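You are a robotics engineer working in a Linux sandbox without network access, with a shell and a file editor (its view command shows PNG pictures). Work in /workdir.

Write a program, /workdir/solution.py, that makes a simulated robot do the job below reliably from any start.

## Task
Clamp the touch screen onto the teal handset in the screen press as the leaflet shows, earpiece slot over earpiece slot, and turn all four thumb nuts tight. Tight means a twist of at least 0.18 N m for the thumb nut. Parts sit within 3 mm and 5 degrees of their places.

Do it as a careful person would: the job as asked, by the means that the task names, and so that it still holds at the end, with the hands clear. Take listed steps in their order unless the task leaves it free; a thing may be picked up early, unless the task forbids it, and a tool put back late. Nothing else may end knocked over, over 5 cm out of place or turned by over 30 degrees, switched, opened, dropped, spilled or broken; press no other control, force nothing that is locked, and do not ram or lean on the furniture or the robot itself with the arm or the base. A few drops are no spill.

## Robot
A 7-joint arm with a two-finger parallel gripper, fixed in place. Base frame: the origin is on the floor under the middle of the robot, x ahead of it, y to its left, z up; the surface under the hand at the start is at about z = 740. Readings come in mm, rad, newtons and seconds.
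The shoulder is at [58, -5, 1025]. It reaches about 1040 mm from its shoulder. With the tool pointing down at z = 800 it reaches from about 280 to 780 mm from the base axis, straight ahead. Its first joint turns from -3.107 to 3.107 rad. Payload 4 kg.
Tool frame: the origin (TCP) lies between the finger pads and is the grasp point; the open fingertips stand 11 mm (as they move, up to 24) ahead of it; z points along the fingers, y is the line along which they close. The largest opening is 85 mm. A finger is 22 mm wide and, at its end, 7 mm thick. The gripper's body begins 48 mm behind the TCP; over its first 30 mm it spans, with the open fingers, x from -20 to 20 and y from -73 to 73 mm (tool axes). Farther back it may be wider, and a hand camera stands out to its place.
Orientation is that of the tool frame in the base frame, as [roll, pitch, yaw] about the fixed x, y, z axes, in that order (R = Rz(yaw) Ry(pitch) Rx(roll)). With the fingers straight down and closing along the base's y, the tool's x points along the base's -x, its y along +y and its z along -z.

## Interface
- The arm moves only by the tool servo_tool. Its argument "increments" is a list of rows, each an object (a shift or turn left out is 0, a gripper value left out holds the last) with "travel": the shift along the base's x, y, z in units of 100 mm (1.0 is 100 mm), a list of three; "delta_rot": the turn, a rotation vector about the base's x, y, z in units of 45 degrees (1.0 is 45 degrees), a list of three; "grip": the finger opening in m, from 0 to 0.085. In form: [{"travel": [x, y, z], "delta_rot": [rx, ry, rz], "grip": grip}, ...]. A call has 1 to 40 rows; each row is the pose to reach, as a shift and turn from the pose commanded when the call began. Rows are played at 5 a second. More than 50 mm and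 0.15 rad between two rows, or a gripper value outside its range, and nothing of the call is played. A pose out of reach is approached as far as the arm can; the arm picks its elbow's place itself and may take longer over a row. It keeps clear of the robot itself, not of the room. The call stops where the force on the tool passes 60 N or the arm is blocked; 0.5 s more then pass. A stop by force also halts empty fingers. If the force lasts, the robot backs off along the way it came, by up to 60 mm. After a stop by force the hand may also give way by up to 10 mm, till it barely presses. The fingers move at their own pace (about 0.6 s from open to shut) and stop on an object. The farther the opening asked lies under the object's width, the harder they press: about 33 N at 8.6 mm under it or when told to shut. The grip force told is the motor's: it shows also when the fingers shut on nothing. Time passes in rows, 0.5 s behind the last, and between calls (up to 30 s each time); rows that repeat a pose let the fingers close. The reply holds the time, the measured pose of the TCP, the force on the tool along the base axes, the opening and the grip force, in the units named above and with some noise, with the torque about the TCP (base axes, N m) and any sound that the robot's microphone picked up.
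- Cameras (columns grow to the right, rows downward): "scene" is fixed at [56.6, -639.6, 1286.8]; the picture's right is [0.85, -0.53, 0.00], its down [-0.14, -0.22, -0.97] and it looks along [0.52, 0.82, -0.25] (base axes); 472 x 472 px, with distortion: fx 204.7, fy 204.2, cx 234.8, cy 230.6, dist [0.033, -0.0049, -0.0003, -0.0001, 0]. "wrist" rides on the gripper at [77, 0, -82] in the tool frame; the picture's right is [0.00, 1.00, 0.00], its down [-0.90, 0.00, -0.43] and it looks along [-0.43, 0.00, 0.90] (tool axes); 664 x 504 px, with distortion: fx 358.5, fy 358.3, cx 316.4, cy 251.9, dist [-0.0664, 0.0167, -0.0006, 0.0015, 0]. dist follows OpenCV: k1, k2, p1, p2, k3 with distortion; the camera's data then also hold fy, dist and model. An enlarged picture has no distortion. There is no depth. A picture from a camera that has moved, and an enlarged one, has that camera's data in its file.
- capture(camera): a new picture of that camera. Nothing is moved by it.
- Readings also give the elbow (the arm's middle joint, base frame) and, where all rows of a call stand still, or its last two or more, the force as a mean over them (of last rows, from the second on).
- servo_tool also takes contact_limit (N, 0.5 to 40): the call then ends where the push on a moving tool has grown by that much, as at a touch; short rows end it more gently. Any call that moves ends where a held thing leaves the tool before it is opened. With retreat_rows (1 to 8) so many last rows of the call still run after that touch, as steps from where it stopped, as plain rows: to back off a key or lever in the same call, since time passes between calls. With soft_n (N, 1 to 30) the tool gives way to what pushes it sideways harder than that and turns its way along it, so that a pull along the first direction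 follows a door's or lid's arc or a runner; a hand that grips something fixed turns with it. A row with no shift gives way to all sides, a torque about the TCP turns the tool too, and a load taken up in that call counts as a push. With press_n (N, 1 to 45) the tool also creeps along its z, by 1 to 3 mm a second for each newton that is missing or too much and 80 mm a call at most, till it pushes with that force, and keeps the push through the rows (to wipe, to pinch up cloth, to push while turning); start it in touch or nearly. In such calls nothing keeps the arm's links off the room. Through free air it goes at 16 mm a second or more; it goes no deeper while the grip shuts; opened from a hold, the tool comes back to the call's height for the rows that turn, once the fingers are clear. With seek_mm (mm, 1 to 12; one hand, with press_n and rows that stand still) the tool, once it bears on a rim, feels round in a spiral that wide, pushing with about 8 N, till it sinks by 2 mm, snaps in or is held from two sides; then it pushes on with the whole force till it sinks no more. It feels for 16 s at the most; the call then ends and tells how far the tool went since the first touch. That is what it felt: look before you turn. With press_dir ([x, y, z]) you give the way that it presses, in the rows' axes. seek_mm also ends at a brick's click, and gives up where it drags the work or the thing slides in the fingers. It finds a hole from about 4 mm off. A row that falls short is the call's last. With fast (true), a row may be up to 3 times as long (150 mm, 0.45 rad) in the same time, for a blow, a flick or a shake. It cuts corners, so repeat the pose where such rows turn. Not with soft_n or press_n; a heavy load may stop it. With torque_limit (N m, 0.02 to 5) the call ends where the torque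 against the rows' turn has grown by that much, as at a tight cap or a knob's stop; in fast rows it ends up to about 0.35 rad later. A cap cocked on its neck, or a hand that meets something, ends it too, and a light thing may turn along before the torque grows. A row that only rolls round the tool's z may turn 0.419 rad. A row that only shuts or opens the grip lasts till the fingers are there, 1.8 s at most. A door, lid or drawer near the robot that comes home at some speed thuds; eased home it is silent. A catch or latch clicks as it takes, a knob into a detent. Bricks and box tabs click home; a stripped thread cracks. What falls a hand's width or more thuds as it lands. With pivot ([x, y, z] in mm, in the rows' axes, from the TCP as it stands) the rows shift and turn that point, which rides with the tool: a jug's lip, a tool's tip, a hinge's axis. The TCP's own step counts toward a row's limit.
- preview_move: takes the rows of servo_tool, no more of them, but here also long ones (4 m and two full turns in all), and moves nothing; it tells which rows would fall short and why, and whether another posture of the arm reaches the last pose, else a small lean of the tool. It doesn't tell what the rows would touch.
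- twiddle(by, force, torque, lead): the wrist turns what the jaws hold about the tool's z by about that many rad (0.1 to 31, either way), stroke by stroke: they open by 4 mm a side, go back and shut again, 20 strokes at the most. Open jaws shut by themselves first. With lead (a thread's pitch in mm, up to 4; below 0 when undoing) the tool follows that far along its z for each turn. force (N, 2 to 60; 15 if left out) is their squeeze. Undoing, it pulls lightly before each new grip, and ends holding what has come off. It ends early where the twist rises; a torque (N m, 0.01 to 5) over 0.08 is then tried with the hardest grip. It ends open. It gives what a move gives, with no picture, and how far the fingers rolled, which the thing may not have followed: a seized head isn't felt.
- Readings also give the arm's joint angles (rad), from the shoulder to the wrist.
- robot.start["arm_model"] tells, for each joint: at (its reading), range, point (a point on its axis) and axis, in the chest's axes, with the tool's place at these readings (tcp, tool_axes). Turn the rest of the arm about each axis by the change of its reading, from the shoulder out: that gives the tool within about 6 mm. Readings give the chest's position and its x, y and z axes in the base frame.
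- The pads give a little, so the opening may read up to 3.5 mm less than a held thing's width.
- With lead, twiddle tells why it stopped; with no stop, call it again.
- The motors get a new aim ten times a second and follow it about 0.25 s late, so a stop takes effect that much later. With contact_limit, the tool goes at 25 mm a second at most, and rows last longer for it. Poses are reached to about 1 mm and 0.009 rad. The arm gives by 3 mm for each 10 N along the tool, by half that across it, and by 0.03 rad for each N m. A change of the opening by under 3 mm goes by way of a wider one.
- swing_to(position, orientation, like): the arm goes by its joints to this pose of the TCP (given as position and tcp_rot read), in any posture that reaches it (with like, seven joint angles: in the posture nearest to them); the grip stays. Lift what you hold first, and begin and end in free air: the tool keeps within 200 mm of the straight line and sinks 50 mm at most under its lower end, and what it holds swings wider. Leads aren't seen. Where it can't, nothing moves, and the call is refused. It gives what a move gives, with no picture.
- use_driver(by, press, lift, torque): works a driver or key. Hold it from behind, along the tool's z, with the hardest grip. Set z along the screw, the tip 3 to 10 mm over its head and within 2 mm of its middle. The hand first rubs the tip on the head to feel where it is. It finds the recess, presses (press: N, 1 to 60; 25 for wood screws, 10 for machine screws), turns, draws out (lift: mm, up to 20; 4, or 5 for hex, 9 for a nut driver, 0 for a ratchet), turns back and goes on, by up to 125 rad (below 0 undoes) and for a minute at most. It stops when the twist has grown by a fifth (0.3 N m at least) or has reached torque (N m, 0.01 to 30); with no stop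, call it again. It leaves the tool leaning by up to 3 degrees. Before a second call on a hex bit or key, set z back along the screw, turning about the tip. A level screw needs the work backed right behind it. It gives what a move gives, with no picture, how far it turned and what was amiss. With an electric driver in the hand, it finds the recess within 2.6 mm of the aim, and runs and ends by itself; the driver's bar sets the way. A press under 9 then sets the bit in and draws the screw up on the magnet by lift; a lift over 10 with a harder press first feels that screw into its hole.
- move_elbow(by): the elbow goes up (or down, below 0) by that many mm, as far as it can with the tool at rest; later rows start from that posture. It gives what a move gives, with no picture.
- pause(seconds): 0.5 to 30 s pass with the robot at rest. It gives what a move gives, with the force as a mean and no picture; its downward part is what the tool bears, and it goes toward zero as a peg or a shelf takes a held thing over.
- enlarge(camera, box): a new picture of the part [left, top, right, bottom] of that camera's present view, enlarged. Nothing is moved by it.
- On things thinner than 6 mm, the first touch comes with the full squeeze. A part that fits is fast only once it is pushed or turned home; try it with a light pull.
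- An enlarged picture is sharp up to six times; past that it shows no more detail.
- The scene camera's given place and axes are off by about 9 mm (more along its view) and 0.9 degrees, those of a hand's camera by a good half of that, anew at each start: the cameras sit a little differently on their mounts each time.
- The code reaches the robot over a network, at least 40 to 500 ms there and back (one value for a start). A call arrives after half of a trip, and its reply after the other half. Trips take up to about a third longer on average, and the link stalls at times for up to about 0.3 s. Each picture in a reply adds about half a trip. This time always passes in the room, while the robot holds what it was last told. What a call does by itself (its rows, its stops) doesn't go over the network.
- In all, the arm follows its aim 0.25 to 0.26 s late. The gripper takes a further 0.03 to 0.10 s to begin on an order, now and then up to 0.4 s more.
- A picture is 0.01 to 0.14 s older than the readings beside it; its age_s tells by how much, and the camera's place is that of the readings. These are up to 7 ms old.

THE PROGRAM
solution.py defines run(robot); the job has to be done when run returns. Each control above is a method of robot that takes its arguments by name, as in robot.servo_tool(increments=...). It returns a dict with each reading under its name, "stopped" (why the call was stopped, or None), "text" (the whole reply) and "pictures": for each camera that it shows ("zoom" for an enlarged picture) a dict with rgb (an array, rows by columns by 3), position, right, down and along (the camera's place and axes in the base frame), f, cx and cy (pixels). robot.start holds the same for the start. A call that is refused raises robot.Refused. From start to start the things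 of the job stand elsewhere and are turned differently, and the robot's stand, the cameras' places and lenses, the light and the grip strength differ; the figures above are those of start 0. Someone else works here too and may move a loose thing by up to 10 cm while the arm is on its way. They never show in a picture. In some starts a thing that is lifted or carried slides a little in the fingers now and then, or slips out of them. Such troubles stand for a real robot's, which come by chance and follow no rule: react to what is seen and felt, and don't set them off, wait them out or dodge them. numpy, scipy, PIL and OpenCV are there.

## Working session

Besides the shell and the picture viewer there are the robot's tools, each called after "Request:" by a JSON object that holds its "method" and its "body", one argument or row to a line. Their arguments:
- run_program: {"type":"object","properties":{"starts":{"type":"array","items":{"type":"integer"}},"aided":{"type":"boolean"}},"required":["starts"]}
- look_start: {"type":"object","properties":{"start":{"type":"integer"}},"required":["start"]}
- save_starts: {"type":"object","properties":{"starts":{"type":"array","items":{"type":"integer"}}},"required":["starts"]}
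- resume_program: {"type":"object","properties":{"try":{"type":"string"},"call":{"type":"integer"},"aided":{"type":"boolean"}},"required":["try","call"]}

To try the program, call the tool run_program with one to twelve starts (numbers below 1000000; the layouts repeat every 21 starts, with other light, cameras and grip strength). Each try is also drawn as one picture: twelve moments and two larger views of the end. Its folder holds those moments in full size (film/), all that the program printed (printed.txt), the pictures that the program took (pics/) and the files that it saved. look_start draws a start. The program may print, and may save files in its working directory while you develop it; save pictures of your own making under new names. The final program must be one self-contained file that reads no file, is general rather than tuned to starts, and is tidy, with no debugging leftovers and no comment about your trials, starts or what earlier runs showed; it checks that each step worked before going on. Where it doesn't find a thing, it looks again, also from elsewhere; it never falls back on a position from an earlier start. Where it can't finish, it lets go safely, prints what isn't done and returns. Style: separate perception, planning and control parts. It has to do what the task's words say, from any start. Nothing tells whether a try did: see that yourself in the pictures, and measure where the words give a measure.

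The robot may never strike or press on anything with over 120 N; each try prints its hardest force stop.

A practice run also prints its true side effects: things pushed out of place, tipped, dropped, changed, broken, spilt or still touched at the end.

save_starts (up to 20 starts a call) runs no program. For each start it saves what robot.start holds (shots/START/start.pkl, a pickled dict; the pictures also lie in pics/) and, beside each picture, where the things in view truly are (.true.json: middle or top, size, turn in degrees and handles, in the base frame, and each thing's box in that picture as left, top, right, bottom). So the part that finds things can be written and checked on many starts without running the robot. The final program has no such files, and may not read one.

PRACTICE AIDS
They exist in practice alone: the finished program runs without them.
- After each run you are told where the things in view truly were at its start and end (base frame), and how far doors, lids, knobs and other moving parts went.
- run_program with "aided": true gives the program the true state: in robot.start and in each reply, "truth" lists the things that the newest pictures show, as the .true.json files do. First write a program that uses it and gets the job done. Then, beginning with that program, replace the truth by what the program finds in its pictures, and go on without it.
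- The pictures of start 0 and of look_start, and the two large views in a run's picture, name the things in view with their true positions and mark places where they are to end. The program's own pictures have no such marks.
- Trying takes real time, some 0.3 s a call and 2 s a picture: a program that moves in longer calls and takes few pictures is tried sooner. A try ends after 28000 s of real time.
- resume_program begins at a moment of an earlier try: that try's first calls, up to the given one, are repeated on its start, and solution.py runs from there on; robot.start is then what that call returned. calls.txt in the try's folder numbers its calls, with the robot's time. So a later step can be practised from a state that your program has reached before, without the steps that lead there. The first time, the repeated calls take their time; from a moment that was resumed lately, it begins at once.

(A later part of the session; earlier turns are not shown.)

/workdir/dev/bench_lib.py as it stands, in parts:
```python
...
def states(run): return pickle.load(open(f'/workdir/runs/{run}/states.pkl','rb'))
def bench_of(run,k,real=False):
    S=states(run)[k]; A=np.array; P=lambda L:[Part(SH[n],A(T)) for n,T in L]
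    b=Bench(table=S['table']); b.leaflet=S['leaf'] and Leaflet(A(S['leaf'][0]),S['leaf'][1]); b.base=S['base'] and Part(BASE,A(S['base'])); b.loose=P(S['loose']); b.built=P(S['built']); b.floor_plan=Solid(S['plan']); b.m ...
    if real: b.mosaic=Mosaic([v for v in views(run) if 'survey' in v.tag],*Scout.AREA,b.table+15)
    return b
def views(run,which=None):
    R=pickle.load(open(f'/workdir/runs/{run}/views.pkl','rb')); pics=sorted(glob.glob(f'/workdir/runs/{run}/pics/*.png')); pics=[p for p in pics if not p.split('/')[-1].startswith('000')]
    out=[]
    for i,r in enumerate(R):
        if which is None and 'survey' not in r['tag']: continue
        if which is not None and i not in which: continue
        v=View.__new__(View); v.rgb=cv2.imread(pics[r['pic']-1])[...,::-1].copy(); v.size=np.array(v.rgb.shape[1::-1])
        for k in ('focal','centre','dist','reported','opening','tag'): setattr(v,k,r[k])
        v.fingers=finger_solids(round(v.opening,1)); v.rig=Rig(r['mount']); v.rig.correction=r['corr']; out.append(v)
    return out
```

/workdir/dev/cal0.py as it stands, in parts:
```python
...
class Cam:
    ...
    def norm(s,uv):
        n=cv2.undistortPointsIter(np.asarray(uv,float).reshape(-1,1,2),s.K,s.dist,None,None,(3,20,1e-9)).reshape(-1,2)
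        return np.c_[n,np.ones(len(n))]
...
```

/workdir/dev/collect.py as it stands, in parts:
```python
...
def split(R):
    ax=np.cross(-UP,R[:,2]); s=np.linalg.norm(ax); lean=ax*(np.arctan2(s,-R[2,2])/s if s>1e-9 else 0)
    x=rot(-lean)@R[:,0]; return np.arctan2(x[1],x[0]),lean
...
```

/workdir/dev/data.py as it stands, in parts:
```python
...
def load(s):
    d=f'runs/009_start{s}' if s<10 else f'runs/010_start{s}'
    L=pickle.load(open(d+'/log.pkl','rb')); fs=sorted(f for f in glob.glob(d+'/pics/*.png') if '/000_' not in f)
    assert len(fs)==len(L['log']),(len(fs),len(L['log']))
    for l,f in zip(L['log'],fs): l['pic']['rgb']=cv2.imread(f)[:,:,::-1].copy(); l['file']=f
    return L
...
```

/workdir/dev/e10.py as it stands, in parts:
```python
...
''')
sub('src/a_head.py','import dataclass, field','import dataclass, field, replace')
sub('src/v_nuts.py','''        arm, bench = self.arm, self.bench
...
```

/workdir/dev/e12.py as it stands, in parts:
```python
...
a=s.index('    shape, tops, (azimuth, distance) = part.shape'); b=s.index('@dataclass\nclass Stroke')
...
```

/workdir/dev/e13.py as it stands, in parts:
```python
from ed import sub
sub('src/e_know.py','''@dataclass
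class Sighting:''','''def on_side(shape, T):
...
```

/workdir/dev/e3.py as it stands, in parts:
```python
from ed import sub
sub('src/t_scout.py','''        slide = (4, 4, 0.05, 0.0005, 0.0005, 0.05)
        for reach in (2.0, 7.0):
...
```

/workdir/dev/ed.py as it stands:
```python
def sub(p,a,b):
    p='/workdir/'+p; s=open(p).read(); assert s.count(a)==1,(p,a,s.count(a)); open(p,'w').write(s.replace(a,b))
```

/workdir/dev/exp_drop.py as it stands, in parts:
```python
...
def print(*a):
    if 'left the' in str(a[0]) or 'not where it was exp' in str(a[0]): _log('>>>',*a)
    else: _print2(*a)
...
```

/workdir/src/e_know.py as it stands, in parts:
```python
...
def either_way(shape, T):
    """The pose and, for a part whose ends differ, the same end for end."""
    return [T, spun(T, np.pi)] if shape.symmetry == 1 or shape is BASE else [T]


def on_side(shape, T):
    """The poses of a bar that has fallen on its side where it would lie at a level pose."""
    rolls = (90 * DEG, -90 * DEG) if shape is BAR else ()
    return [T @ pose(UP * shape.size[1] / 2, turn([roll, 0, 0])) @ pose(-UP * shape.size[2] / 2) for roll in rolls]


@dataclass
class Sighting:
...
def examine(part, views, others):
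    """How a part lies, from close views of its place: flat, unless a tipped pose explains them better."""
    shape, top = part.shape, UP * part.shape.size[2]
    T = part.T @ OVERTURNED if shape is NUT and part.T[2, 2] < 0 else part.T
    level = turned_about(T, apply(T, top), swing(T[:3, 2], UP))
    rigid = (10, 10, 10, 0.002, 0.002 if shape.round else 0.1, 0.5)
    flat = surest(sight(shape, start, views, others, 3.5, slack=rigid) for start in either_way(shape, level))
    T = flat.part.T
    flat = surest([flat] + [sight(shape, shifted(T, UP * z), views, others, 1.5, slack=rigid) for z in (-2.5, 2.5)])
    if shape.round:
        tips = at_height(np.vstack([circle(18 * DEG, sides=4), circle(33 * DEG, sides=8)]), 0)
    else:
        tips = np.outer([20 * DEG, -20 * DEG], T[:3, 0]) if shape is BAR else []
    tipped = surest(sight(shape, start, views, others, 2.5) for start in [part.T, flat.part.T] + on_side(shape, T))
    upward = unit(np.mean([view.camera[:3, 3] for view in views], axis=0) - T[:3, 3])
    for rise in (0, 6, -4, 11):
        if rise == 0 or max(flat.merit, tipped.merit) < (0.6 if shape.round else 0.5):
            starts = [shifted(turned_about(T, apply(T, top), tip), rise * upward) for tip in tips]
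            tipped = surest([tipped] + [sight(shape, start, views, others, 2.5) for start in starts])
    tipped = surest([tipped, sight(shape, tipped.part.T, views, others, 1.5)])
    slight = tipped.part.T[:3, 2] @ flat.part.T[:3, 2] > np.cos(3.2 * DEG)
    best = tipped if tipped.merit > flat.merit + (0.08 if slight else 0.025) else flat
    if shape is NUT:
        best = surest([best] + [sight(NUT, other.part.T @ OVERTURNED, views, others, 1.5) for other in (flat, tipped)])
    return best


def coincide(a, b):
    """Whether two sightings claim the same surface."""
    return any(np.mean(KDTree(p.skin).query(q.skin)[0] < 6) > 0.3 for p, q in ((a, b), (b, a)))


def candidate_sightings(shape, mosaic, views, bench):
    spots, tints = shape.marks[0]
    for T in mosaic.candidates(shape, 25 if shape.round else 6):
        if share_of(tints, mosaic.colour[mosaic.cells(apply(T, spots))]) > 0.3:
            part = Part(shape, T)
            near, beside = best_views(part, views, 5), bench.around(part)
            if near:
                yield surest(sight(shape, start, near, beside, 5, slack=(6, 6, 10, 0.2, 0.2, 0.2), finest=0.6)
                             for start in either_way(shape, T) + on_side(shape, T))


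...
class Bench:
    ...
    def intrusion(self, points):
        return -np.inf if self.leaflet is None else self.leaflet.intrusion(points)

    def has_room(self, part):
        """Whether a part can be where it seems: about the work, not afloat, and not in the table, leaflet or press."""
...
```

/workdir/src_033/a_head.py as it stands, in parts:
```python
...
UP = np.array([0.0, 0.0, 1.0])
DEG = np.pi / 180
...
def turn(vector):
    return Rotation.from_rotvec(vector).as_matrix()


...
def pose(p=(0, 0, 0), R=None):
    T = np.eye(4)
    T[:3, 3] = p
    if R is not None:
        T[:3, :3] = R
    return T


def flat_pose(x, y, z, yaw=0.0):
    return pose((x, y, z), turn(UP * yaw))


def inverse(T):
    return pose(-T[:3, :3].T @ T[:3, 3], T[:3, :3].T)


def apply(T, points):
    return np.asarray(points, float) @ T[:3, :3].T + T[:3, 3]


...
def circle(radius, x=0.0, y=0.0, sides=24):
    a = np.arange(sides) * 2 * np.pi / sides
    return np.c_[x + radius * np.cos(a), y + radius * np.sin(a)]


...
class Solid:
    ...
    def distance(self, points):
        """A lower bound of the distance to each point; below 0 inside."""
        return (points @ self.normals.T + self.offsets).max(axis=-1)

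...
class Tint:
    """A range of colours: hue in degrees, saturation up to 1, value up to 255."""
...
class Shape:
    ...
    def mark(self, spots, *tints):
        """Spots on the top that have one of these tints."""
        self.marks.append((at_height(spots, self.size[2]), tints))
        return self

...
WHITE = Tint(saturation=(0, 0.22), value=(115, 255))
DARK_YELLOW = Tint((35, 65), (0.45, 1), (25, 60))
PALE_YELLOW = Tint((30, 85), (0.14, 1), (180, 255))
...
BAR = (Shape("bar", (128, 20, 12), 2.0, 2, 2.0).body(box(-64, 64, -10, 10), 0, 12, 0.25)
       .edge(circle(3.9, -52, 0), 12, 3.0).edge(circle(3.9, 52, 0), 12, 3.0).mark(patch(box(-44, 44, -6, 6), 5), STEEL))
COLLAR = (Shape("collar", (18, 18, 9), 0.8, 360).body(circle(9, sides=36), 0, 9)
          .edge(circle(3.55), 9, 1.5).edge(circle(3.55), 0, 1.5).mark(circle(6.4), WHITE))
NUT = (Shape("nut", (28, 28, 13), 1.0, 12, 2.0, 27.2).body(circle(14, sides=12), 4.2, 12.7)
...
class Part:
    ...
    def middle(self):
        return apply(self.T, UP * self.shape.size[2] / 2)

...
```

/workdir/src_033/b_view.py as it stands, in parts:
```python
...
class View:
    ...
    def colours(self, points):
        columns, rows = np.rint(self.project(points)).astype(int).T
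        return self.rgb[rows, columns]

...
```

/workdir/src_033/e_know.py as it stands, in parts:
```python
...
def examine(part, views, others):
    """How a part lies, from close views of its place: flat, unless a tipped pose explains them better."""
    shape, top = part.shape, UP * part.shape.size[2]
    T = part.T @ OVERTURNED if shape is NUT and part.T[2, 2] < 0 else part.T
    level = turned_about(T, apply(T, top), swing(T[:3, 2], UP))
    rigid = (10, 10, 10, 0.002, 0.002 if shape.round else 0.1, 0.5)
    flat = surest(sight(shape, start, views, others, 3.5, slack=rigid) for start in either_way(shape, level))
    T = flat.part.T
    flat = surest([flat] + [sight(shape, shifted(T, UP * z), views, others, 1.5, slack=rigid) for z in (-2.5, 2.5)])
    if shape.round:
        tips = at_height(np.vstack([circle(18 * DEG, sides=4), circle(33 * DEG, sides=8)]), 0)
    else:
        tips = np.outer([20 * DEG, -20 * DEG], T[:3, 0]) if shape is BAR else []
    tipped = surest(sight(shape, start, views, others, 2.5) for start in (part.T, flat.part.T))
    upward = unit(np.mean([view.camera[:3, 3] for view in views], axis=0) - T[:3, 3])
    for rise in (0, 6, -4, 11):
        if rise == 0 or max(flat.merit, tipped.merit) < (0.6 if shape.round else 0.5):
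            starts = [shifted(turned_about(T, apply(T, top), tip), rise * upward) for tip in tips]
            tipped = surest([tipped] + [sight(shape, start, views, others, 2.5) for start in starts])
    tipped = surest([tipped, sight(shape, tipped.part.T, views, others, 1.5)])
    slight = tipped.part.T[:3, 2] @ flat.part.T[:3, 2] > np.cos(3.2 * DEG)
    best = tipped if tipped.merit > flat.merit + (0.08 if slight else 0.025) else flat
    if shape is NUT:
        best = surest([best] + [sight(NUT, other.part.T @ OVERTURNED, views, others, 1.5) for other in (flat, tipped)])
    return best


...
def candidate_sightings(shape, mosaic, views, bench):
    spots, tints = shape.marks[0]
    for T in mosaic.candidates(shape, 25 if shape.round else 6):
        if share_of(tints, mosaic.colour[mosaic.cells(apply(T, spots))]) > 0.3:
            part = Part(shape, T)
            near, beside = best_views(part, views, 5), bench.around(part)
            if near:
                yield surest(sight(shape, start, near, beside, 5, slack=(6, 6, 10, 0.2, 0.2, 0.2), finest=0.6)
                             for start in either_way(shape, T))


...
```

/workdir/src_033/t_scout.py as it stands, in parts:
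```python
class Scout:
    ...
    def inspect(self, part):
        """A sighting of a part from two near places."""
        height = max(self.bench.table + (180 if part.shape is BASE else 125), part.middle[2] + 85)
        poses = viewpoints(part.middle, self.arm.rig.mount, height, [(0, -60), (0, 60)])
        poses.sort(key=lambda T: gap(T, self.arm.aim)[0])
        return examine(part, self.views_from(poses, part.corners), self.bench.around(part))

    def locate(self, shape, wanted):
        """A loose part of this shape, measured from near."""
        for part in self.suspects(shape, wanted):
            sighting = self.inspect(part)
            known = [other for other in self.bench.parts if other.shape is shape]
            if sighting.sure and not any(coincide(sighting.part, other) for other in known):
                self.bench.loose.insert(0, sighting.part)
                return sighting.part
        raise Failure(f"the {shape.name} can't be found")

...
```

```bash
cd /workdir; grep -n -E "examine collar|recognised|truth|>>>|DROP|grasp" runs/034_start73/trace.txt | sed -n '/collar 3/,$p' | cut -c1-250 | head -50; echo; grep -n -E "examine collar|recognised|truth|>>>|DROP|grasp|DRAG" runs/034_start76/trace.txt | grep -B8 -A14 "can't get" | cut -c1-250 | head -60
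```

```text
850:>>> In place: collar 3.
892:       recognised [('nut', [679.0, 53.0, 751.0]), ('nut', [646.0, 434.0, 746.0]), ('nut', [616.0, 347.0, 749.0]), ('nut', [840.0, 166.0, 746.0])]
902:       recognised [('collar', [706.0, 517.0, 761.0]), ('collar', [504.0, 435.0, 760.0]), ('collar', [260.0, 604.0, 747.0])]
907:       examine collar at [710.87 525.61 752.61] yaw 85.4 tilt 87.7 moved [ 1.14  5.24 -7.97] sup 0.21 lik 0.69
912:       examine collar at [504.74 434.7  756.29] yaw 6.3 tilt 0.0 moved [ 0.26 -0.14  0.47] sup 0.74 lik 0.16
917:       examine collar at [257.01 601.3  755.21] yaw 8.3 tilt 78.1 moved [-0.57  0.27  9.45] sup 0.23 lik 0.60
958:       recognised [('nut', [840.0, 166.0, 746.0]), ('nut', [679.0, 53.0, 751.0]), ('nut', [645.0, 434.0, 746.0]), ('nut', [617.0, 348.0, 745.0])]
968:       recognised [('collar', [707.0, 509.0, 774.0])]
973:       examine collar at [708.8  517.3  766.65] yaw -146.2 tilt 114.6 moved [-1.19  4.86 -8.79] sup 0.41 lik 0.33
974:       truth []
994:       examine collar at [740.17 507.28 756.6 ] yaw -141.9 tilt 115.7 moved [  4.14   5.2  -10.12] sup 0.46 lik 0.17
995:>>> The collar is not where it was expected; looking for it.
1004:       recognised []
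1047:       recognised [('nut', [679.0, 53.0, 751.0]), ('nut', [646.0, 433.0, 746.0]), ('nut', [840.0, 166.0, 746.0]), ('nut', [616.0, 348.0, 749.0])]
1057:       recognised [('collar', [696.0, 523.0, 768.0]), ('collar', [505.0, 435.0, 760.0])]
1062:       examine collar at [705.7  528.96 754.9 ] yaw 87.2 tilt 85.9 moved [  6.22   2.66 -12.65] sup 0.17 lik 0.69
1067:       examine collar at [504.59 434.69 755.84] yaw 8.7 tilt 0.0 moved [-0.22 -0.14  0.12] sup 0.77 lik 0.20
1109:       recognised [('nut', [679.0, 53.0, 751.0]), ('nut', [840.0, 166.0, 746.0]), ('nut', [645.0, 434.0, 746.0]), ('nut', [616.0, 348.0, 749.0])]
1119:       recognised [('collar', [642.0, 574.0, 768.0])]
1124:       examine collar at [657.1  579.92 744.3 ] yaw -127.3 tilt 112.8 moved [ 12.32   2.62 -25.24] sup 0.56 lik 0.44
1125:       truth []
1126:>>> Setback: the hand can't get at the collar.
1138:       examine collar at [658.17 574.58 752.15] yaw -129.8 tilt 113.7 moved [ 1.1  -5.33  7.79] sup 0.59 lik 0.52
1139:       truth []
1140:>>> Setback: the hand can't get at the collar.
1152:       examine collar at [661.72 579.59 738.15] yaw -130.6 tilt 113.5 moved [  3.54   5.01 -13.99] sup 0.58 lik 0.35
1153:       truth []
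1154:>>> Setback: the hand can't get at the collar.
1166:       examine collar at [664.33 576.5  739.05] yaw -129.5 tilt 113.8 moved [ 2.62 -3.08  0.87] sup 0.60 lik 0.50
1167:       truth []
1168:>>> Setback: the hand can't get at the collar.
1180:       examine collar at [663.07 574.61 744.13] yaw -124.2 tilt 113.9 moved [-1.26 -1.9   5.08] sup 0.58 lik 0.50
1181:       truth []
1182:>>> Setback: the hand can't get at the collar.
1195:       examine collar at [661.98 574.18 746.48] yaw -127.9 tilt 113.9 moved [-1.09 -0.43  2.36] sup 0.60 lik 0.48
1196:       truth []
1197:>>> Setback: the hand can't get at the collar.
1209:       examine collar at [663.11 576.14 741.96] yaw -126.3 tilt 113.9 moved [ 1.13  1.96 -4.52] sup 0.57 lik 0.48
1210:       truth []
1211:>>> Setback: the hand can't get at the collar.
1223:       examine collar at [666.88 578.06 732.64] yaw -122.5 tilt 113.8 moved [ 3.77  1.92 -9.31] sup 0.57 lik 0.60
1224:       truth []
1225:>>> Setback: the hand can't get at the collar.
1237:       examine collar at [667.52 575.88 735.12] yaw -124.8 tilt 114.1 moved [ 0.64 -2.16  2.45] sup 0.57 lik 0.62
1238:       truth []
1239:>>> Setback: the hand can't get at the collar.
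1252:       examine collar at [662.86 572.31 748.25] yaw -128.9 tilt 114.4 moved [-4.66 -3.57 13.11] sup 0.59 lik 0.58
1253:       truth []
1254:>>> Setback: the hand can't get at the collar.
1266:       examine collar at [662.62 575.26 743.95] yaw -129.5 tilt 113.8 moved [-0.24  2.93 -4.27] sup 0.58 lik 0.56

818:       grasp collar polar [ 44.78 803.74 767.91   1.36   0.38 -16.  ] open 31 cost 1.0 held [ -6.6   -0.    27.04   0.   -15.99   0.  ]
826:DROP collar row 9 of 10
828:>>> Setback: the collar has left the fingers.
840:       examine collar at [482.73 603.72 752.71] yaw 57.4 tilt 14.8 moved [-1.83  7.32 12.56] sup 0.65 lik 0.00
841:>>> The collar is not where it was expected; looking for it.
850:       recognised [('collar', [487.0, 669.0, 744.0]), ('collar', [550.0, 553.0, 749.0]), ('collar', [289.0, 373.0, 770.0]), ('collar', [478.0, 666.0, 776.0])]
855:       examine collar at [487.04 669.51 739.5 ] yaw 6.2 tilt 0.0 moved [ 0.23  0.03 -0.01] sup 0.82 lik 1.00
856:       truth [([549.0, 554.0, 748.0], 155.0, 90), ([384.0, 622.0, 806.0], -48.0, 0), ([463.0, 522.0, 806.0], -75.0, 0), ([486.0, 670.0, 744.0], -99.0, 180)]
857:>>> Setback: the hand can't get at the collar.
870:       examine collar at [486.92 669.25 739.88] yaw 6.1 tilt 0.0 moved [-0.12 -0.26  0.39] sup 0.80 lik 1.00
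871:       truth [([549.0, 554.0, 748.0], 155.0, 90), ([384.0, 622.0, 806.0], -48.0, 0), ([463.0, 522.0, 806.0], -75.0, 0), ([486.0, 670.0, 744.0], -99.0, 180)]
872:>>> Setback: the hand can't get at the collar.
885:       examine collar at [486.86 669.25 740.24] yaw 7.8 tilt 0.0 moved [-0.06 -0.    0.36] sup 0.82 lik 1.00
886:       truth [([549.0, 554.0, 748.0], 155.0, 90), ([384.0, 622.0, 806.0], -48.0, 0), ([463.0, 522.0, 806.0], -75.0, 0), ([486.0, 670.0, 744.0], -99.0, 180)]
887:>>> Setback: the hand can't get at the collar.
899:       examine collar at [486.91 669.51 739.67] yaw -3.8 tilt 0.0 moved [ 0.04  0.26 -0.57] sup 0.82 lik 1.00
900:       truth [([549.0, 554.0, 748.0], 155.0, 90), ([384.0, 622.0, 806.0], -48.0, 0), ([463.0, 522.0, 806.0], -75.0, 0), ([486.0, 670.0, 744.0], -99.0, 180)]
901:       grasp collar polar [ 57.46 792.96 767.48  13.78   3.81 -15.54] open 25 cost 2.4 held [ -6.6    0.    27.04  -0.   -16.01  -0.  ]
929:>>> In place: collar 3.
980:       recognised [('nut', [569.0, 268.0, 752.0]), ('nut', [561.0, 135.0, 749.0]), ('nut', [455.0, 153.0, 747.0]), ('nut', [724.0, 299.0, 745.0]), ('collar', [550.0, 553.0, 749.0])]
986:       examine collar at [551.63 557.46 748.25] yaw 156.2 tilt 90.3 moved [ 0.02 -0.03 -0.64] sup 0.65 lik 1.00
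987:       truth [([549.0, 554.0, 748.0], 155.0, 90), ([383.0, 622.0, 806.0], -48.0, 0), ([484.0, 595.0, 806.0], -109.0, 180)]
988:       grasp collar polar [ 48.41 735.4  769.79  16.92   7.86 -25.83] open 31 cost 2.0 held [-2.45  0.   22.93  0.   63.34 -0.  ]
1014:       examine collar at [488.39 301.   744.76] yaw 32.5 tilt 0.0 moved [ 3.37  2.34 -2.44] sup 0.82 lik 1.00
1015:       truth [([488.0, 301.0, 749.0], 103.0, 180), ([383.0, 622.0, 806.0], -48.0, 0), ([484.0, 595.0, 806.0], -109.0, 180)]
1016:       grasp collar polar [ 35.09 523.56 770.47  -2.55   0.     0.  ] open 31 cost 0.0 held [-0.   -0.   25.72  0.   -0.01  0.  ]
1044:>>> In place: collar 4.
1053:       truth [([561.0, 135.0, 749.0], -135.0, 30), ([569.0, 268.0, 751.0], 110.0, 0), ([723.0, 299.0, 749.0], 141.0, 32), ([455.0, 153.0, 746.0], -137.0, 0)]
1054:       grasp nut polar [ 27.72 575.39 770.98  -7.6    0.     0.  ] open 40 cost 0.3 held [-0.    0.   25.78 -0.   -0.   -0.  ]
```

```bash
cd /workdir; cat > dev/sight_stats.py <<'E'
import re,glob,pickle,numpy as np,sys
rows=[]
for run in sorted(glob.glob('/workdir/runs/03[34]_*'))+sorted(glob.glob('/workdir/runs/02[0-3]_*'))+sorted(glob.glob('/workdir/runs/02[6-9]_*')):
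    try: V=pickle.load(open(run+'/views.pkl','rb'))
    except Exception as e: continue
    last=None
    for l in open(run+'/trace.txt'):
        m=re.search(r'look #(\d+)',l)
        if m: last=int(m.group(1))
        m=re.search(r'examine (\w+) at \[([^\]]+)\] yaw (\S+) tilt (\S+) .* sup (\S+) lik (\S+)',l)
        if m and last is not None and last<len(V):
            name=m.group(1); p=np.array(m.group(2).split(),float); T=V[last].get('truth')
            if T is None: continue
            T=T if isinstance(T,list) else T.get('things',[])
            d=[(np.linalg.norm(np.array(x['centre'][:2])-p[:2]),x.get('tilt')) for x in T if name in x['name']]
            d=min(d,key=lambda a:a[0]) if d else (999,None)
            rows.append((name,run.split('/')[-1],p,float(m.group(4)),float(m.group(5)),float(m.group(6)),d))
for name in ('collar','nut','bar','mould','handset','screen','pad','plate'):
    R=[r for r in rows if r[0]==name]
    real=[r for r in R if r[6][0]<12]; ph=[r for r in R if r[6][0]>=12]
    print(name,len(real),len(ph))
    print(' real weakest:',[(r[4],r[5],int(r[3]),r[6][1],r[1][:3]+r[1][-2:]) for r in sorted(real,key=lambda r:r[4]*min(1,0.3+r[5]))[:9]])
    print(' phantom strongest:',[(r[4],r[5],int(r[3]),int(r[6][0]),r[1][:3]+r[1][-2:]) for r in sorted(ph,key=lambda r:-r[4]*min(1,0.3+r[5]))[:22]])
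E
python3 dev/sight_stats.py; sed -n 905,912p runs/034_start73/trace.txt | cut -c1-150; sed -n 1110,1124p runs/034_start73/trace.txt | grep look
```

```text
collar 108 48
 real weakest: [(0.76, 0.3, 0, 180, '03473'), (0.75, 0.5, 90, 90, '02316'), (0.65, 1.0, 90, 90, '03476'), (0.65, 1.0, 1, 0, '023t9'), (0.71, 1.0, 0, 0, '03370'), (0.72, 1.0, 0, 0, '03365'), (0.72, 1.0, 90, 90, '02318'), (0.72, 1.0, 0, 180, '02318'), (0.73, 1.0, 0, 0, '03371')]
 phantom strongest: [(0.57, 0.62, 114, 999, '03473'), (0.59, 0.58, 114, 999, '03473'), (0.57, 0.6, 113, 999, '03473'), (0.62, 0.52, 113, 999, '03473'), (0.6, 0.54, 114, 999, '03473'), (0.58, 0.56, 113, 999, '03473'), (0.59, 0.54, 113, 999, '03473'), (0.59, 0.52, 113, 999, '03473'), (0.6, 0.5, 113, 999, '03473'), (0.6, 0.48, 113, 999, '03473'), (0.57, 0.52, 113, 999, '03473'), (0.58, 0.5, 113, 999, '03473'), (0.57, 0.48, 113, 999, '03473'), (0.56, 0.44, 112, 999, '03473'), (0.77, 0.2, 0, 999, '03473'), (0.58, 0.35, 113, 999, '03473'), (0.74, 0.16, 0, 999, '03473'), (0.35, 0.61, 54, 45, '03474'), (0.41, 0.33, 114, 999, '03473'), (0.47, 0.21, 96, 97, '03473'), (0.28, 0.54, 71, 33, '02316'), (0.74, 0.0, 25, 93, '03476')]
nut 139 25
 real weakest: [(0.61, 0.5, 89, 90, '023t5'), (0.61, 0.5, 90, 90, '023t9'), (0.63, 0.5, 90, 90, '03372'), (0.63, 0.5, 90, 90, '03474'), (0.64, 0.5, 90, 90, '03469'), (0.63, 0.52, 89, 90, '03372'), (0.65, 0.5, 90, 90, '03365'), (0.66, 0.5, 90, 90, '03476'), (0.64, 0.6, 90, 90, '03476')]
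 phantom strongest: [(0.66, 0.97, 0, 44, '03474'), (0.31, 0.88, 68, 27, '03372'), (0.41, 0.39, 82, 50, '03474'), (0.25, 1.0, 16, 46, '03474'), (0.22, 0.85, 97, 12, '03469'), (0.43, 0.15, 71, 49, '03474'), (0.16, 0.85, 105, 14, '03476'), (0.16, 0.33, 107, 24, '023t9'), (0.21, 0.0, 74, 91, '03469'), (0.18, 0.04, 56, 34, '03474'), (0.18, 0.0, 107, 44, '02316'), (0.12, 0.06, 62, 270, '03372'), (0.12, 0.0, 165, 27, '03476'), (0.1, 0.02, 0, 26, '03475'), (0.08, 0.06, 0, 50, '03365'), (0.09, 0.0, 0, 33, '03469'), (0.09, 0.0, 166, 71, '03474'), (0.08, 0.0, 173, 28, '03469'), (0.08, 0.0, 0, 39, '03475'), (0.08, 0.0, 165, 25, '03476'), (0.08, 0.0, 163, 44, '023t9'), (0.06, 0.0, 163, 24, '03475')]
bar 85 55
 real weakest: [(0.26, 1.0, 84, 0, '03473'), (0.29, 1.0, 108, 0, '03472'), (0.3, 1.0, 98, 0, '03472'), (0.42, 0.86, 113, 0, '03465'), (0.52, 1.0, 0, 0, '021t4'), (0.53, 1.0, 19, 22, '021t4'), (0.53, 1.0, 0, 0, '021t4'), (0.54, 1.0, 0, 0, '03474'), (0.54, 1.0, 0, 0, '03475')]
 phantom strongest: [(0.54, 1.0, 77, 339, '03472'), (0.52, 1.0, 94, 252, '03465'), (0.52, 0.95, 115, 363, '03472'), (0.52, 1.0, 84, 319, '03472'), (0.51, 1.0, 91, 251, '03465'), (0.51, 0.93, 116, 368, '03472'), (0.51, 1.0, 74, 362, '03472'), (0.5, 1.0, 92, 241, '03465'), (0.49, 1.0, 94, 290, '03472'), (0.48, 1.0, 86, 250, '03465'), (0.48, 1.0, 113, 362, '03472'), (0.47, 0.8, 107, 30, '03472'), (0.5, 0.64, 114, 364, '03472'), (0.47, 1.0, 113, 360, '03472'), (0.46, 0.93, 98, 276, '03472'), (0.46, 1.0, 98, 291, '03472'), (0.46, 1.0, 100, 291, '03472'), (0.45, 1.0, 99, 12, '03469'), (0.45, 1.0, 121, 32, '03472'), (0.45, 1.0, 102, 291, '03472'), (0.44, 1.0, 116, 277, '03472'), (0.44, 1.0, 116, 283, '03472')]
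mould 52 7
 real weakest: [(0.21, 0.0, 0, 11, '03469'), (0.49, 1.0, 1, 3, '03472'), (0.49, 1.0, 5, 5, '021t8'), (0.51, 1.0, 0, 0, '021t4'), (0.53, 1.0, 4, 5, '03371'), (0.53, 1.0, 0, 0, '021t1'), (0.54, 1.0, 5, 5, '021t8'), (0.55, 1.0, 3, 4, '021t4'), (0.55, 1.0, 1, 2, '021t8')]
 phantom strongest: [(0.11, 0.93, 6, 20, '03474'), (0.09, 0.96, 1, 21, '03476'), (0.23, 0.04, 8, 45, '03369'), (0.08, 0.44, 3, 27, '021t3'), (0.06, 0.54, 0, 47, '03472'), (0.05, 0.64, 1, 52, '03475'), (0.13, 0.01, 0, 45, '03469')]
handset 26 3
 real weakest: [(0.08, 0.09, 3, 0, '03476'), (0.57, 1.0, 0, 0, '03476'), (0.6, 0.8, 0, 0, '03474'), (0.62, 1.0, 0, 0, '03371'), (0.62, 1.0, 0, 0, '021t8'), (0.63, 1.0, 0, 0, '03476'), (0.63, 1.0, 0, 0, '021t1'), (0.63, 1.0, 0, 0, '02114'), (0.64, 1.0, 0, 0, '021t4')]
 phantom strongest: [(0.07, 0.98, 0, 37, '03474'), (0.06, 0.08, 0, 24, '021t8'), (0.06, 0.0, 0, 46, '03473')]
screen 52 4
 real weakest: [(0.52, 0.88, 0, 0, '021t8'), (0.53, 0.92, 0, 0, '03347'), (0.53, 1.0, 0, 0, '021t1'), (0.54, 0.97, 0, 0, '021t4'), (0.55, 0.88, 0, 0, '03372'), (0.55, 0.97, 0, 0, '020t4'), (0.56, 0.87, 0, 0, '03465'), (0.56, 0.85, 0, 0, '03475'), (0.56, 0.84, 0, 0, '020t2')]
 phantom strongest: [(0.37, 0.0, 7, 30, '03469'), (0.09, 0.28, 5, 28, '03465'), (0.1, 0.0, 4, 49, '03476'), (0.0, 0.0, 0, 22, '03465')]
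pad 29 4
 real weakest: [(0.59, 1.0, 0, 6, '03474'), (0.59, 1.0, 0, 0, '021t4'), (0.63, 1.0, 0, 0, '03476'), (0.64, 1.0, 0, 0, '03367'), (0.65, 1.0, 0, 0, '03473'), (0.65, 1.0, 3, 3, '021t8'), (0.66, 1.0, 0, 0, '03347'), (0.66, 1.0, 0, 0, '021t8'), (0.68, 1.0, 0, 0, '03370')]
 phantom strongest: [(0.25, 0.65, 4, 47, '03370'), (0.13, 0.82, 22, 14, '03476'), (0.07, 0.7, 5, 38, '03372'), (0.07, 0.78, 2, 56, '03474')]
plate 23 3
 real weakest: [(0.71, 1.0, 0, 0, '03472'), (0.72, 1.0, 0, 0, '03367'), (0.74, 1.0, 0, 0, '03465'), (0.74, 1.0, 0, 0, '03469'), (0.75, 1.0, 0, 0, '03347'), (0.75, 1.0, 0, 0, '03365'), (0.75, 1.0, 9, 10, '03472'), (0.75, 1.0, 5, 5, '03474'), (0.76, 1.0, 0, 0, '021t1')]
 phantom strongest: [(0.36, 0.17, 9, 27, '03472'), (0.02, 0.5, 1, 65, '03474'), (0.03, 0.0, 2, 87, '03370')]
 635 1154.3 inspect/views_from/travel     r5 [661.18 405.5  864.35] y39 F [ 0.5 -0.8  0.4] Mz -0.01 w 85.0 gf 0.0  
 636 look #225 locate/inspect/views_from
       examine collar at [710.87 525.61 752.61] yaw 85.4 tilt 87.7 moved [ 1.14  5.24 -7.97] sup 0.21 lik 0.69
 637 1165.9 inspect/views_from/travel     r7 [514.79 360.04 865.46] y45 F [-0.6 -0.6 -0.4] Mz -0.02 w 85.0 gf 0.1  
 638 look #226 locate/inspect/views_from
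 639 1168.4 inspect/views_from/travel     r5 [430.74 445.86 865.49] y44 F [ 0.1 -0.4 -0.3] Mz -0.02 w 85.0 gf 0.1  
 640 look #227 locate/inspect/views_from
       examine collar at [504.74 434.7  756.29] yaw 6.3 tilt 0.0 moved [ 0.26 -0.14  0.47] sup 0.74 lik 0.16
 824 look #309 suspects/search_about/views_from
 826 look #310 suspects/search_about/views_from
 828 look #311 suspects/search_about/views_from
 830 look #312 suspects/search_about/views_from
 832 look #313 locate/inspect/views_from
 834 look #314 locate/inspect/views_from
```

```bash
cd /workdir; cat > dev/v73.py <<'E'
exec(open('/workdir/dev/bench_lib.py').read())
V=views('034_start73',[226,227,224,313])
ims=[cv2.resize(v.rgb,(500,380)) for v in V]
cv2.imwrite('/workdir/view/v73.png',np.vstack([np.hstack(ims[:2]),np.hstack(ims[2:])])[...,::-1])
T=flat_pose(504.7,434.7,756.2)
b=bench_of('034_start73',max(states('034_start73')))
print([ (p.shape.name,p.middle.round()) for p in b.press])
print(inverse(b.base.T)@np.r_[504.7,434.7,756.2,1], b.table)
for v in V[1:3]:
    sp=apply(T,COLLAR.marks[0][0]); c=v.colours(sp)
    print(cv2.cvtColor(np.float32(c).reshape(-1,1,3),cv2.COLOR_RGB2HSV).reshape(-1,3)[::3].round(2).tolist())
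print(b.leaflet.T, b.intrusion(np.array([662,574,746.])), b.intrusion(np.array([706,514,764.])), b.floor_plan.distance(np.array([662,574,746.])))
E
python3 dev/v73.py
```

```text
[('base', array([490., 479., 747.])), ('mould', array([490., 479., 759.])), ('handset', array([490., 479., 767.])), ('screen', array([490., 479., 772.])), ('pad', array([490., 479., 776.])), ('plate', array([490., 479., 784.])), ('bar', array([516., 507., 795.])), ('bar', array([464., 451., 795.])), ('collar', array([478., 542., 806.])), ('collar', array([502., 416., 806.])), ('collar', array([426., 487., 806.]))]
[-22.09 -40.96  16.8    1.  ] 740.0210489789486
[[35.0, 0.5400000214576721, 111.0], [32.380001068115234, 0.5600000023841858, 112.0], [30.969999313354492, 0.6000000238418579, 104.0], [68.0, 0.11999999731779099, 122.0], [28.850000381469727, 0.4699999988079071, 111.0], [35.290000915527344, 0.11999999731779099, 146.0], [66.66999816894531, 0.10000000149011612, 90.0], [34.79999923706055, 0.550000011920929, 91.0]]
[[36.0, 0.5, 111.0], [195.0, 0.05000000074505806, 160.0], [202.5, 0.05000000074505806, 154.0], [214.0, 0.27000001072883606, 110.0], [211.1999969482422, 0.27000001072883606, 93.0], [213.3300018310547, 0.20999999344348907, 85.0], [212.30999755859375, 0.20999999344348907, 61.0], [186.6699981689453, 0.05999999865889549, 153.0]]
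[[  0.59  -0.73   0.34 685.51]
 [  0.63   0.68   0.37 585.61]
 [ -0.5    0.     0.87 803.99]
 [  0.     0.     0.     1.  ]] 7.780027504528164 -13.047459980564952 43.1178799999999
```

View /workdir/view/v73.png

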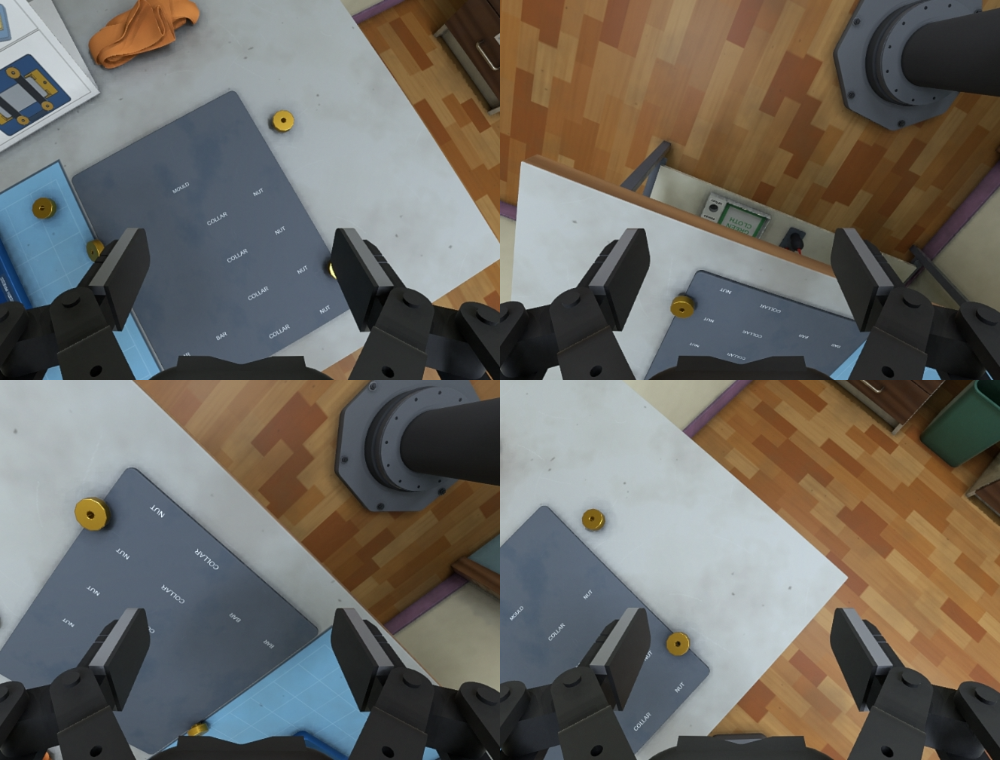

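```bash
cd /workdir; ls runs/034_start73/pics | wc -l; ls runs/034_start73/pics | head -8; ls runs/034_start73/pics | tail -5; python3 -c "
import pickle
R=pickle.load(open('runs/034_start73/views.pkl','rb')); print(len(R),[(r['call'],r['pic']) for r in R[222:229]])"; ls runs/034_start73/pics | grep -E "^(63[0-9]|64[0-9]|22[0-9])"
```

```text
748
000_scene.json
000_scene.png
000_wrist.json
000_wrist.png
003_wrist.json
003_wrist.png
006_wrist.json
006_wrist.png
995_zoom.png
997_zoom.json
997_zoom.png
999_zoom.json
999_zoom.png
371 [(630, 224), (632, 225), (634, 226), (636, 227), (638, 228), (640, 229), (642, 230)]
221_zoom.json
221_zoom.png
226_zoom.json
226_zoom.png
227_zoom.json
227_zoom.png
637_zoom.json
637_zoom.png
640_wrist.json
640_wrist.png
642_wrist.json
642_wrist.png
644_wrist.json
644_wrist.png
646_wrist.json
646_wrist.png
648_wrist.json
648_wrist.png
```

```bash
cd /workdir; sed -i "s#pics=sorted(glob.glob(f'/workdir/runs/{run}/pics/\*.png'));#pics=sorted(glob.glob(f'/workdir/runs/{run}/pics/*.png'),key=lambda p:int(p.split('/')[-1].split('_')[0]));#" dev/bench_lib.py; python3 dev/v73.py
```

```text
[('base', array([490., 479., 747.])), ('mould', array([490., 479., 759.])), ('handset', array([490., 479., 767.])), ('screen', array([490., 479., 772.])), ('pad', array([490., 479., 776.])), ('plate', array([490., 479., 784.])), ('bar', array([516., 507., 795.])), ('bar', array([464., 451., 795.])), ('collar', array([478., 542., 806.])), ('collar', array([502., 416., 806.])), ('collar', array([426., 487., 806.]))]
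[-22.09 -40.96  16.8    1.  ] 740.0210489789486
[[204.0, 0.03999999910593033, 115.0], [204.0, 0.03999999910593033, 118.0], [210.0, 0.05000000074505806, 111.0], [202.5, 0.07999999821186066, 100.0], [205.7100067138672, 0.07999999821186066, 90.0], [205.7100067138672, 0.07999999821186066, 83.0], [192.0, 0.05999999865889549, 83.0], [190.0, 0.05000000074505806, 112.0]]
[[210.0, 0.07000000029802322, 88.0], [210.0, 0.09000000357627869, 90.0], [213.3300018310547, 0.10999999940395355, 85.0], [214.83999633789062, 0.1599999964237213, 198.0], [205.7100067138672, 0.10999999940395355, 61.0], [217.5, 0.12999999523162842, 62.0], [204.0, 0.07999999821186066, 60.0], [197.13999938964844, 0.09000000357627869, 80.0]]
[[  0.59  -0.73   0.34 685.51]
 [  0.63   0.68   0.37 585.61]
 [ -0.5    0.     0.87 803.99]
 [  0.     0.     0.     1.  ]] 7.780027504528164 -13.047459980564952 43.1178799999999
```

View /workdir/view/v73.png

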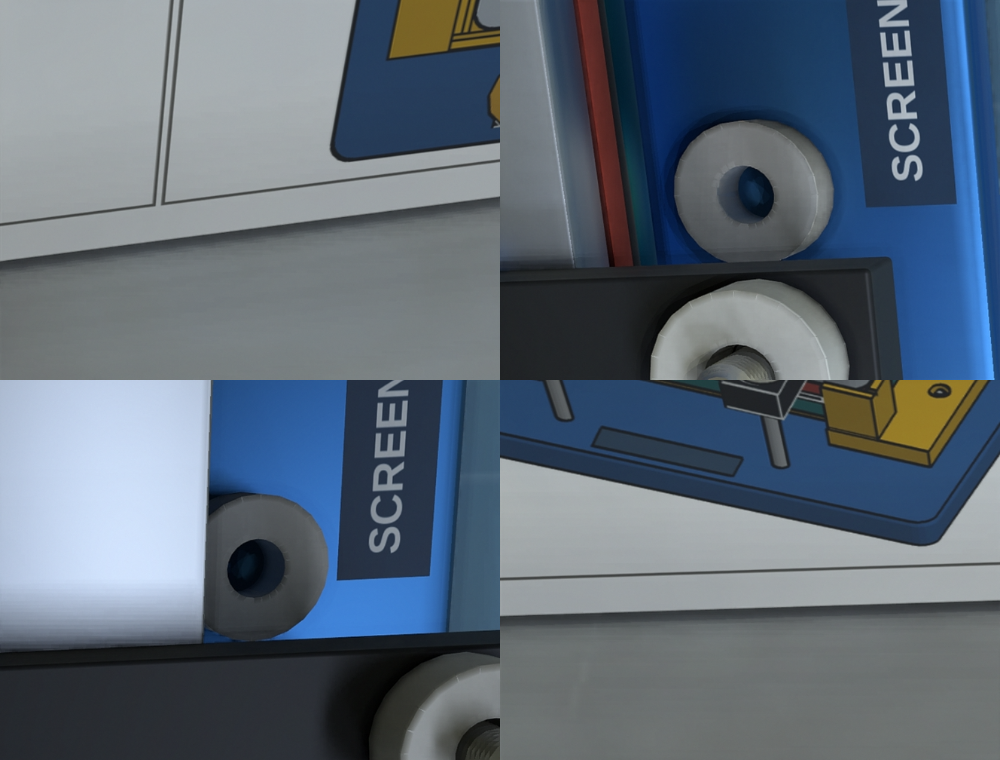

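```bash
cd /workdir; grep -n -A28 "class Leaflet" src/b_view.py; cat > dev/e40.py <<'E'
from ed import sub
sub('src/e_know.py','''def on_side(shape, T):
    """The poses of a bar that has fallen on its side where it would lie at a level pose."""
    rolls = (90 * DEG, -90 * DEG) if shape is BAR else ()
    return [T @ pose(UP * shape.size[1] / 2, turn([roll, 0, 0])) @ pose(-UP * shape.size[2] / 2) for roll in rolls]


''','')
sub('src/e_know.py','for start in [part.T, flat.part.T] + on_side(shape, T))','for start in (part.T, flat.part.T))')
sub('src/e_know.py','either_way(shape, T) + on_side(shape, T))','either_way(shape, T))')
sub('src/a_head.py','''DARK_YELLOW =''','''SHADED_WHITE = Tint(saturation=(0, 0.16), value=(60, 115))
DARK_YELLOW =''')
sub('src/a_head.py','.mark(circle(6.4), WHITE))','.mark(circle(6.4), WHITE, SHADED_WHITE))')
sub('src/t_scout.py','''            sighting = self.inspect(part)
            known = [other for other in self.bench.parts if other.shape is shape]
            if sighting.sure and not any(coincide(sighting.part, other) for other in known):
''','''            sighting = self.inspect(part)
            known = [other for other in self.bench.parts if other.shape is shape]
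            if (sighting.sure and sighting.support > (0.5 if shape.round else 0.42)
                    and self.bench.has_room(sighting.part)
                    and not any(coincide(sighting.part, other) for other in known)):
''')
E
cd dev && python3 e40.py && cd .. && grep -n "on_side" src/*.py; grep -h "examine base" runs/02[45]*/trace.txt runs/03[34]*/trace.txt | sed 's/.*sup //' | sort | head -5; for n in bar mould handset screen pad plate collar nut; do echo $n $(grep -h "examine $n" runs/02[45]*/trace.txt | sed 's/.*sup //' | awk '$1>0.36 && $3>0.3' | sort | head -4); done; grep -n -E "examine bar|truth|DROP|DRAG|recognised" runs/034_start72/trace.txt | sed -n '/DROP rolled\|DROP bar/,$p' | head -24 | cut -c1-200
```

```text
197:class Leaflet:
198-    """The sheet that stands at the back. Its x points into it and its y along its foot."""
199-    T: np.ndarray
200-    half_width: float
201-
202-    def intrusion(self, points):
203-        """How far the deepest of the points lies behind the sheet; below 0 in front of it or beside it."""
204-        local = apply(inverse(self.T), points)
205-        return np.max(local[..., 0] - 2 * np.maximum(np.abs(local[..., 1]) - self.half_width, 0))
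206-
207-
208-def find_leaflet(views, table):
209-    """Fits a leaning plane to the features that stand well over the table in a row of views. None without one."""
210-    sift, features, points = cv2.SIFT_create(contrastThreshold=0.015), [], [np.zeros((0, 3))]
211-    for view in views:
212-        found, descriptors = sift.detectAndCompute(cv2.cvtColor(view.rgb, cv2.COLOR_RGB2GRAY), 1 - view.finger_mask())
213-        if len(found) > 1:
214-            features.append((view.camera[:3, 3], view.rays([k.pt for k in found]) @ view.camera[:3, :3].T, descriptors))
215-    for (eye_a, rays_a, a), (eye_b, rays_b, b) in zip(features, features[1:]):
216-        i, j = best_matches(a, b, np.abs(unit(np.cross(eye_b - eye_a, rays_a)) @ rays_b.T) < 0.005)
217-        points.append(cross_rays(eye_a, rays_a[i], eye_b, rays_b[j])[0])
218-    points = np.vstack(points)
219-    points = points[(points[:, 2] > table + 20) & (points[:, 2] < table + 260)]
220-    if len(points) < 15:
221-        return None
222-    sheet = points[:0]
223-    for yaw, lean in itertools.product(np.arange(-90, 135) * DEG, np.arange(10, 41, 5) * DEG):
224-        depth = points @ turn(UP * yaw) @ [np.cos(lean), 0, -np.sin(lean)]
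225-        near = np.abs(depth[:, None] - depth) < 3.5
0.18 lik 0.27
0.33 lik 0.23
0.47 lik 0.53
0.53 lik 0.60
0.53 lik 0.76
bar 0.53 lik 1.00 0.55 lik 1.00 0.56 lik 1.00 0.56 lik 1.00
mould 0.54 lik 1.00 0.56 lik 1.00 0.56 lik 1.00 0.56 lik 1.00
handset 0.61 lik 1.00 0.63 lik 1.00 0.64 lik 1.00 0.64 lik 1.00
screen 0.51 lik 0.90 0.53 lik 0.88 0.53 lik 0.93 0.53 lik 1.00
pad 0.68 lik 1.00 0.69 lik 1.00 0.69 lik 1.00 0.70 lik 1.00
plate 0.67 lik 1.00 0.71 lik 1.00 0.72 lik 1.00 0.72 lik 1.00
collar 0.55 lik 1.00 0.63 lik 1.00 0.69 lik 1.00 0.69 lik 1.00
nut 0.66 lik 1.00 0.69 lik 1.00 0.69 lik 1.00 0.72 lik 1.00
423:DROP rolled bar
436:       examine bar at [497.48 139.85 737.69] yaw 135.0 tilt 107.2 moved [ -2.8   -2.5  -10.08] sup 0.47 lik 0.80
437:       truth [([537.0, 290.0, 751.0], -45.0, 0), ([476.0, 118.0, 746.0], -134.0, 0)]
438:       DRAG bar [501.53 143.9  735.92] [ 18.05 464.39 770.38   0.     0.     0.  ] [-15.   -25.98   0.  ]
459:       examine bar at [482.16 119.47 727.49] yaw 135.0 tilt 82.6 moved [-8.18 -4.07 -7.65] sup 0.52 lik 0.00
470:       recognised [('bar', [539.0, 282.0, 776.0]), ('bar', [542.0, 283.0, 768.0]), ('bar', [547.0, 285.0, 789.0]), ('bar', [512.0, 286.0, 763.0])]
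476:       examine bar at [537.41 289.51 744.92] yaw 45.0 tilt 0.8 moved [ -1.29   7.12 -24.92] sup 0.58 lik 1.00
481:       examine bar at [538.44 287.75 763.25] yaw 47.3 tilt 98.9 moved [ 0.26  0.94 -5.66] sup 0.30 lik 1.00
486:       examine bar at [544.97 287.09 785.13] yaw 46.6 tilt 108.6 moved [ 1.69 -2.21 -5.59] sup 0.29 lik 1.00
491:       examine bar at [504.47 292.41 757.78] yaw 45.0 tilt 121.7 moved [-3.47  2.64 -7.99] sup 0.45 lik 1.00
496:       examine bar at [537.66 289.5  744.68] yaw 45.1 tilt 0.1 moved [-0.12 -0.16 -0.1 ] sup 0.60 lik 1.00
497:       truth [([537.0, 290.0, 751.0], -45.0, 0), ([293.0, -37.0, 6.0], 55.0, 0)]
534:       examine bar at [430.12 403.21 789.79] yaw 133.9 tilt 0.3 moved [-0.2  -0.35 -2.52] sup 0.65 lik 1.00
535:       truth [([430.0, 404.0, 796.0], 44.0, 0), ([293.0, -37.0, 6.0], 55.0, 0)]
585:       recognised [('nut', [610.0, 294.0, 751.0]), ('nut', [684.0, 201.0, 751.0]), ('collar', [639.0, 417.0, 749.0]), ('collar', [550.0, 358.0, 744.0]), ('collar', [394.0, 212.0, 744.0]), ('collar
597:       recognised [('bar', [427.0, 401.0, 790.0])]
602:       examine bar at [430.02 403.2  789.75] yaw 133.9 tilt 0.2 moved [2.69 2.63 5.62] sup 0.66 lik 1.00
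647:       recognised [('nut', [684.0, 201.0, 751.0]), ('collar', [639.0, 418.0, 749.0]), ('nut', [610.0, 294.0, 751.0]), ('collar', [550.0, 358.0, 744.0]), ('nut', [742.0, 176.0, 749.0]), ('collar', 
653:       examine bar at [353.28 760.43 748.27] yaw 135.9 tilt 114.1 moved [-1.77  5.33  3.06] sup 0.50 lik 0.64
654:       truth [([430.0, 404.0, 796.0], 44.0, 0), ([293.0, -37.0, 6.0], 55.0, 0)]
655:       DRAG bar [349.47 756.49 745.82] [ 69.06 797.99 777.56   0.     0.   -30.  ] [25.98 15.    0.  ]
674:       examine bar at [348.85 758.07 751.89] yaw 136.0 tilt 115.9 moved [-3.47 -1.78  3.44] sup 0.52 lik 0.95
675:       truth [([430.0, 404.0, 796.0], 44.0, 0), ([293.0, -37.0, 6.0], 55.0, 0)]
676:       DRAG bar [345.1  754.19 749.27] [ 69.29 794.28 781.16   0.     0.   -30.  ] [25.98 15.    0.  ]
```

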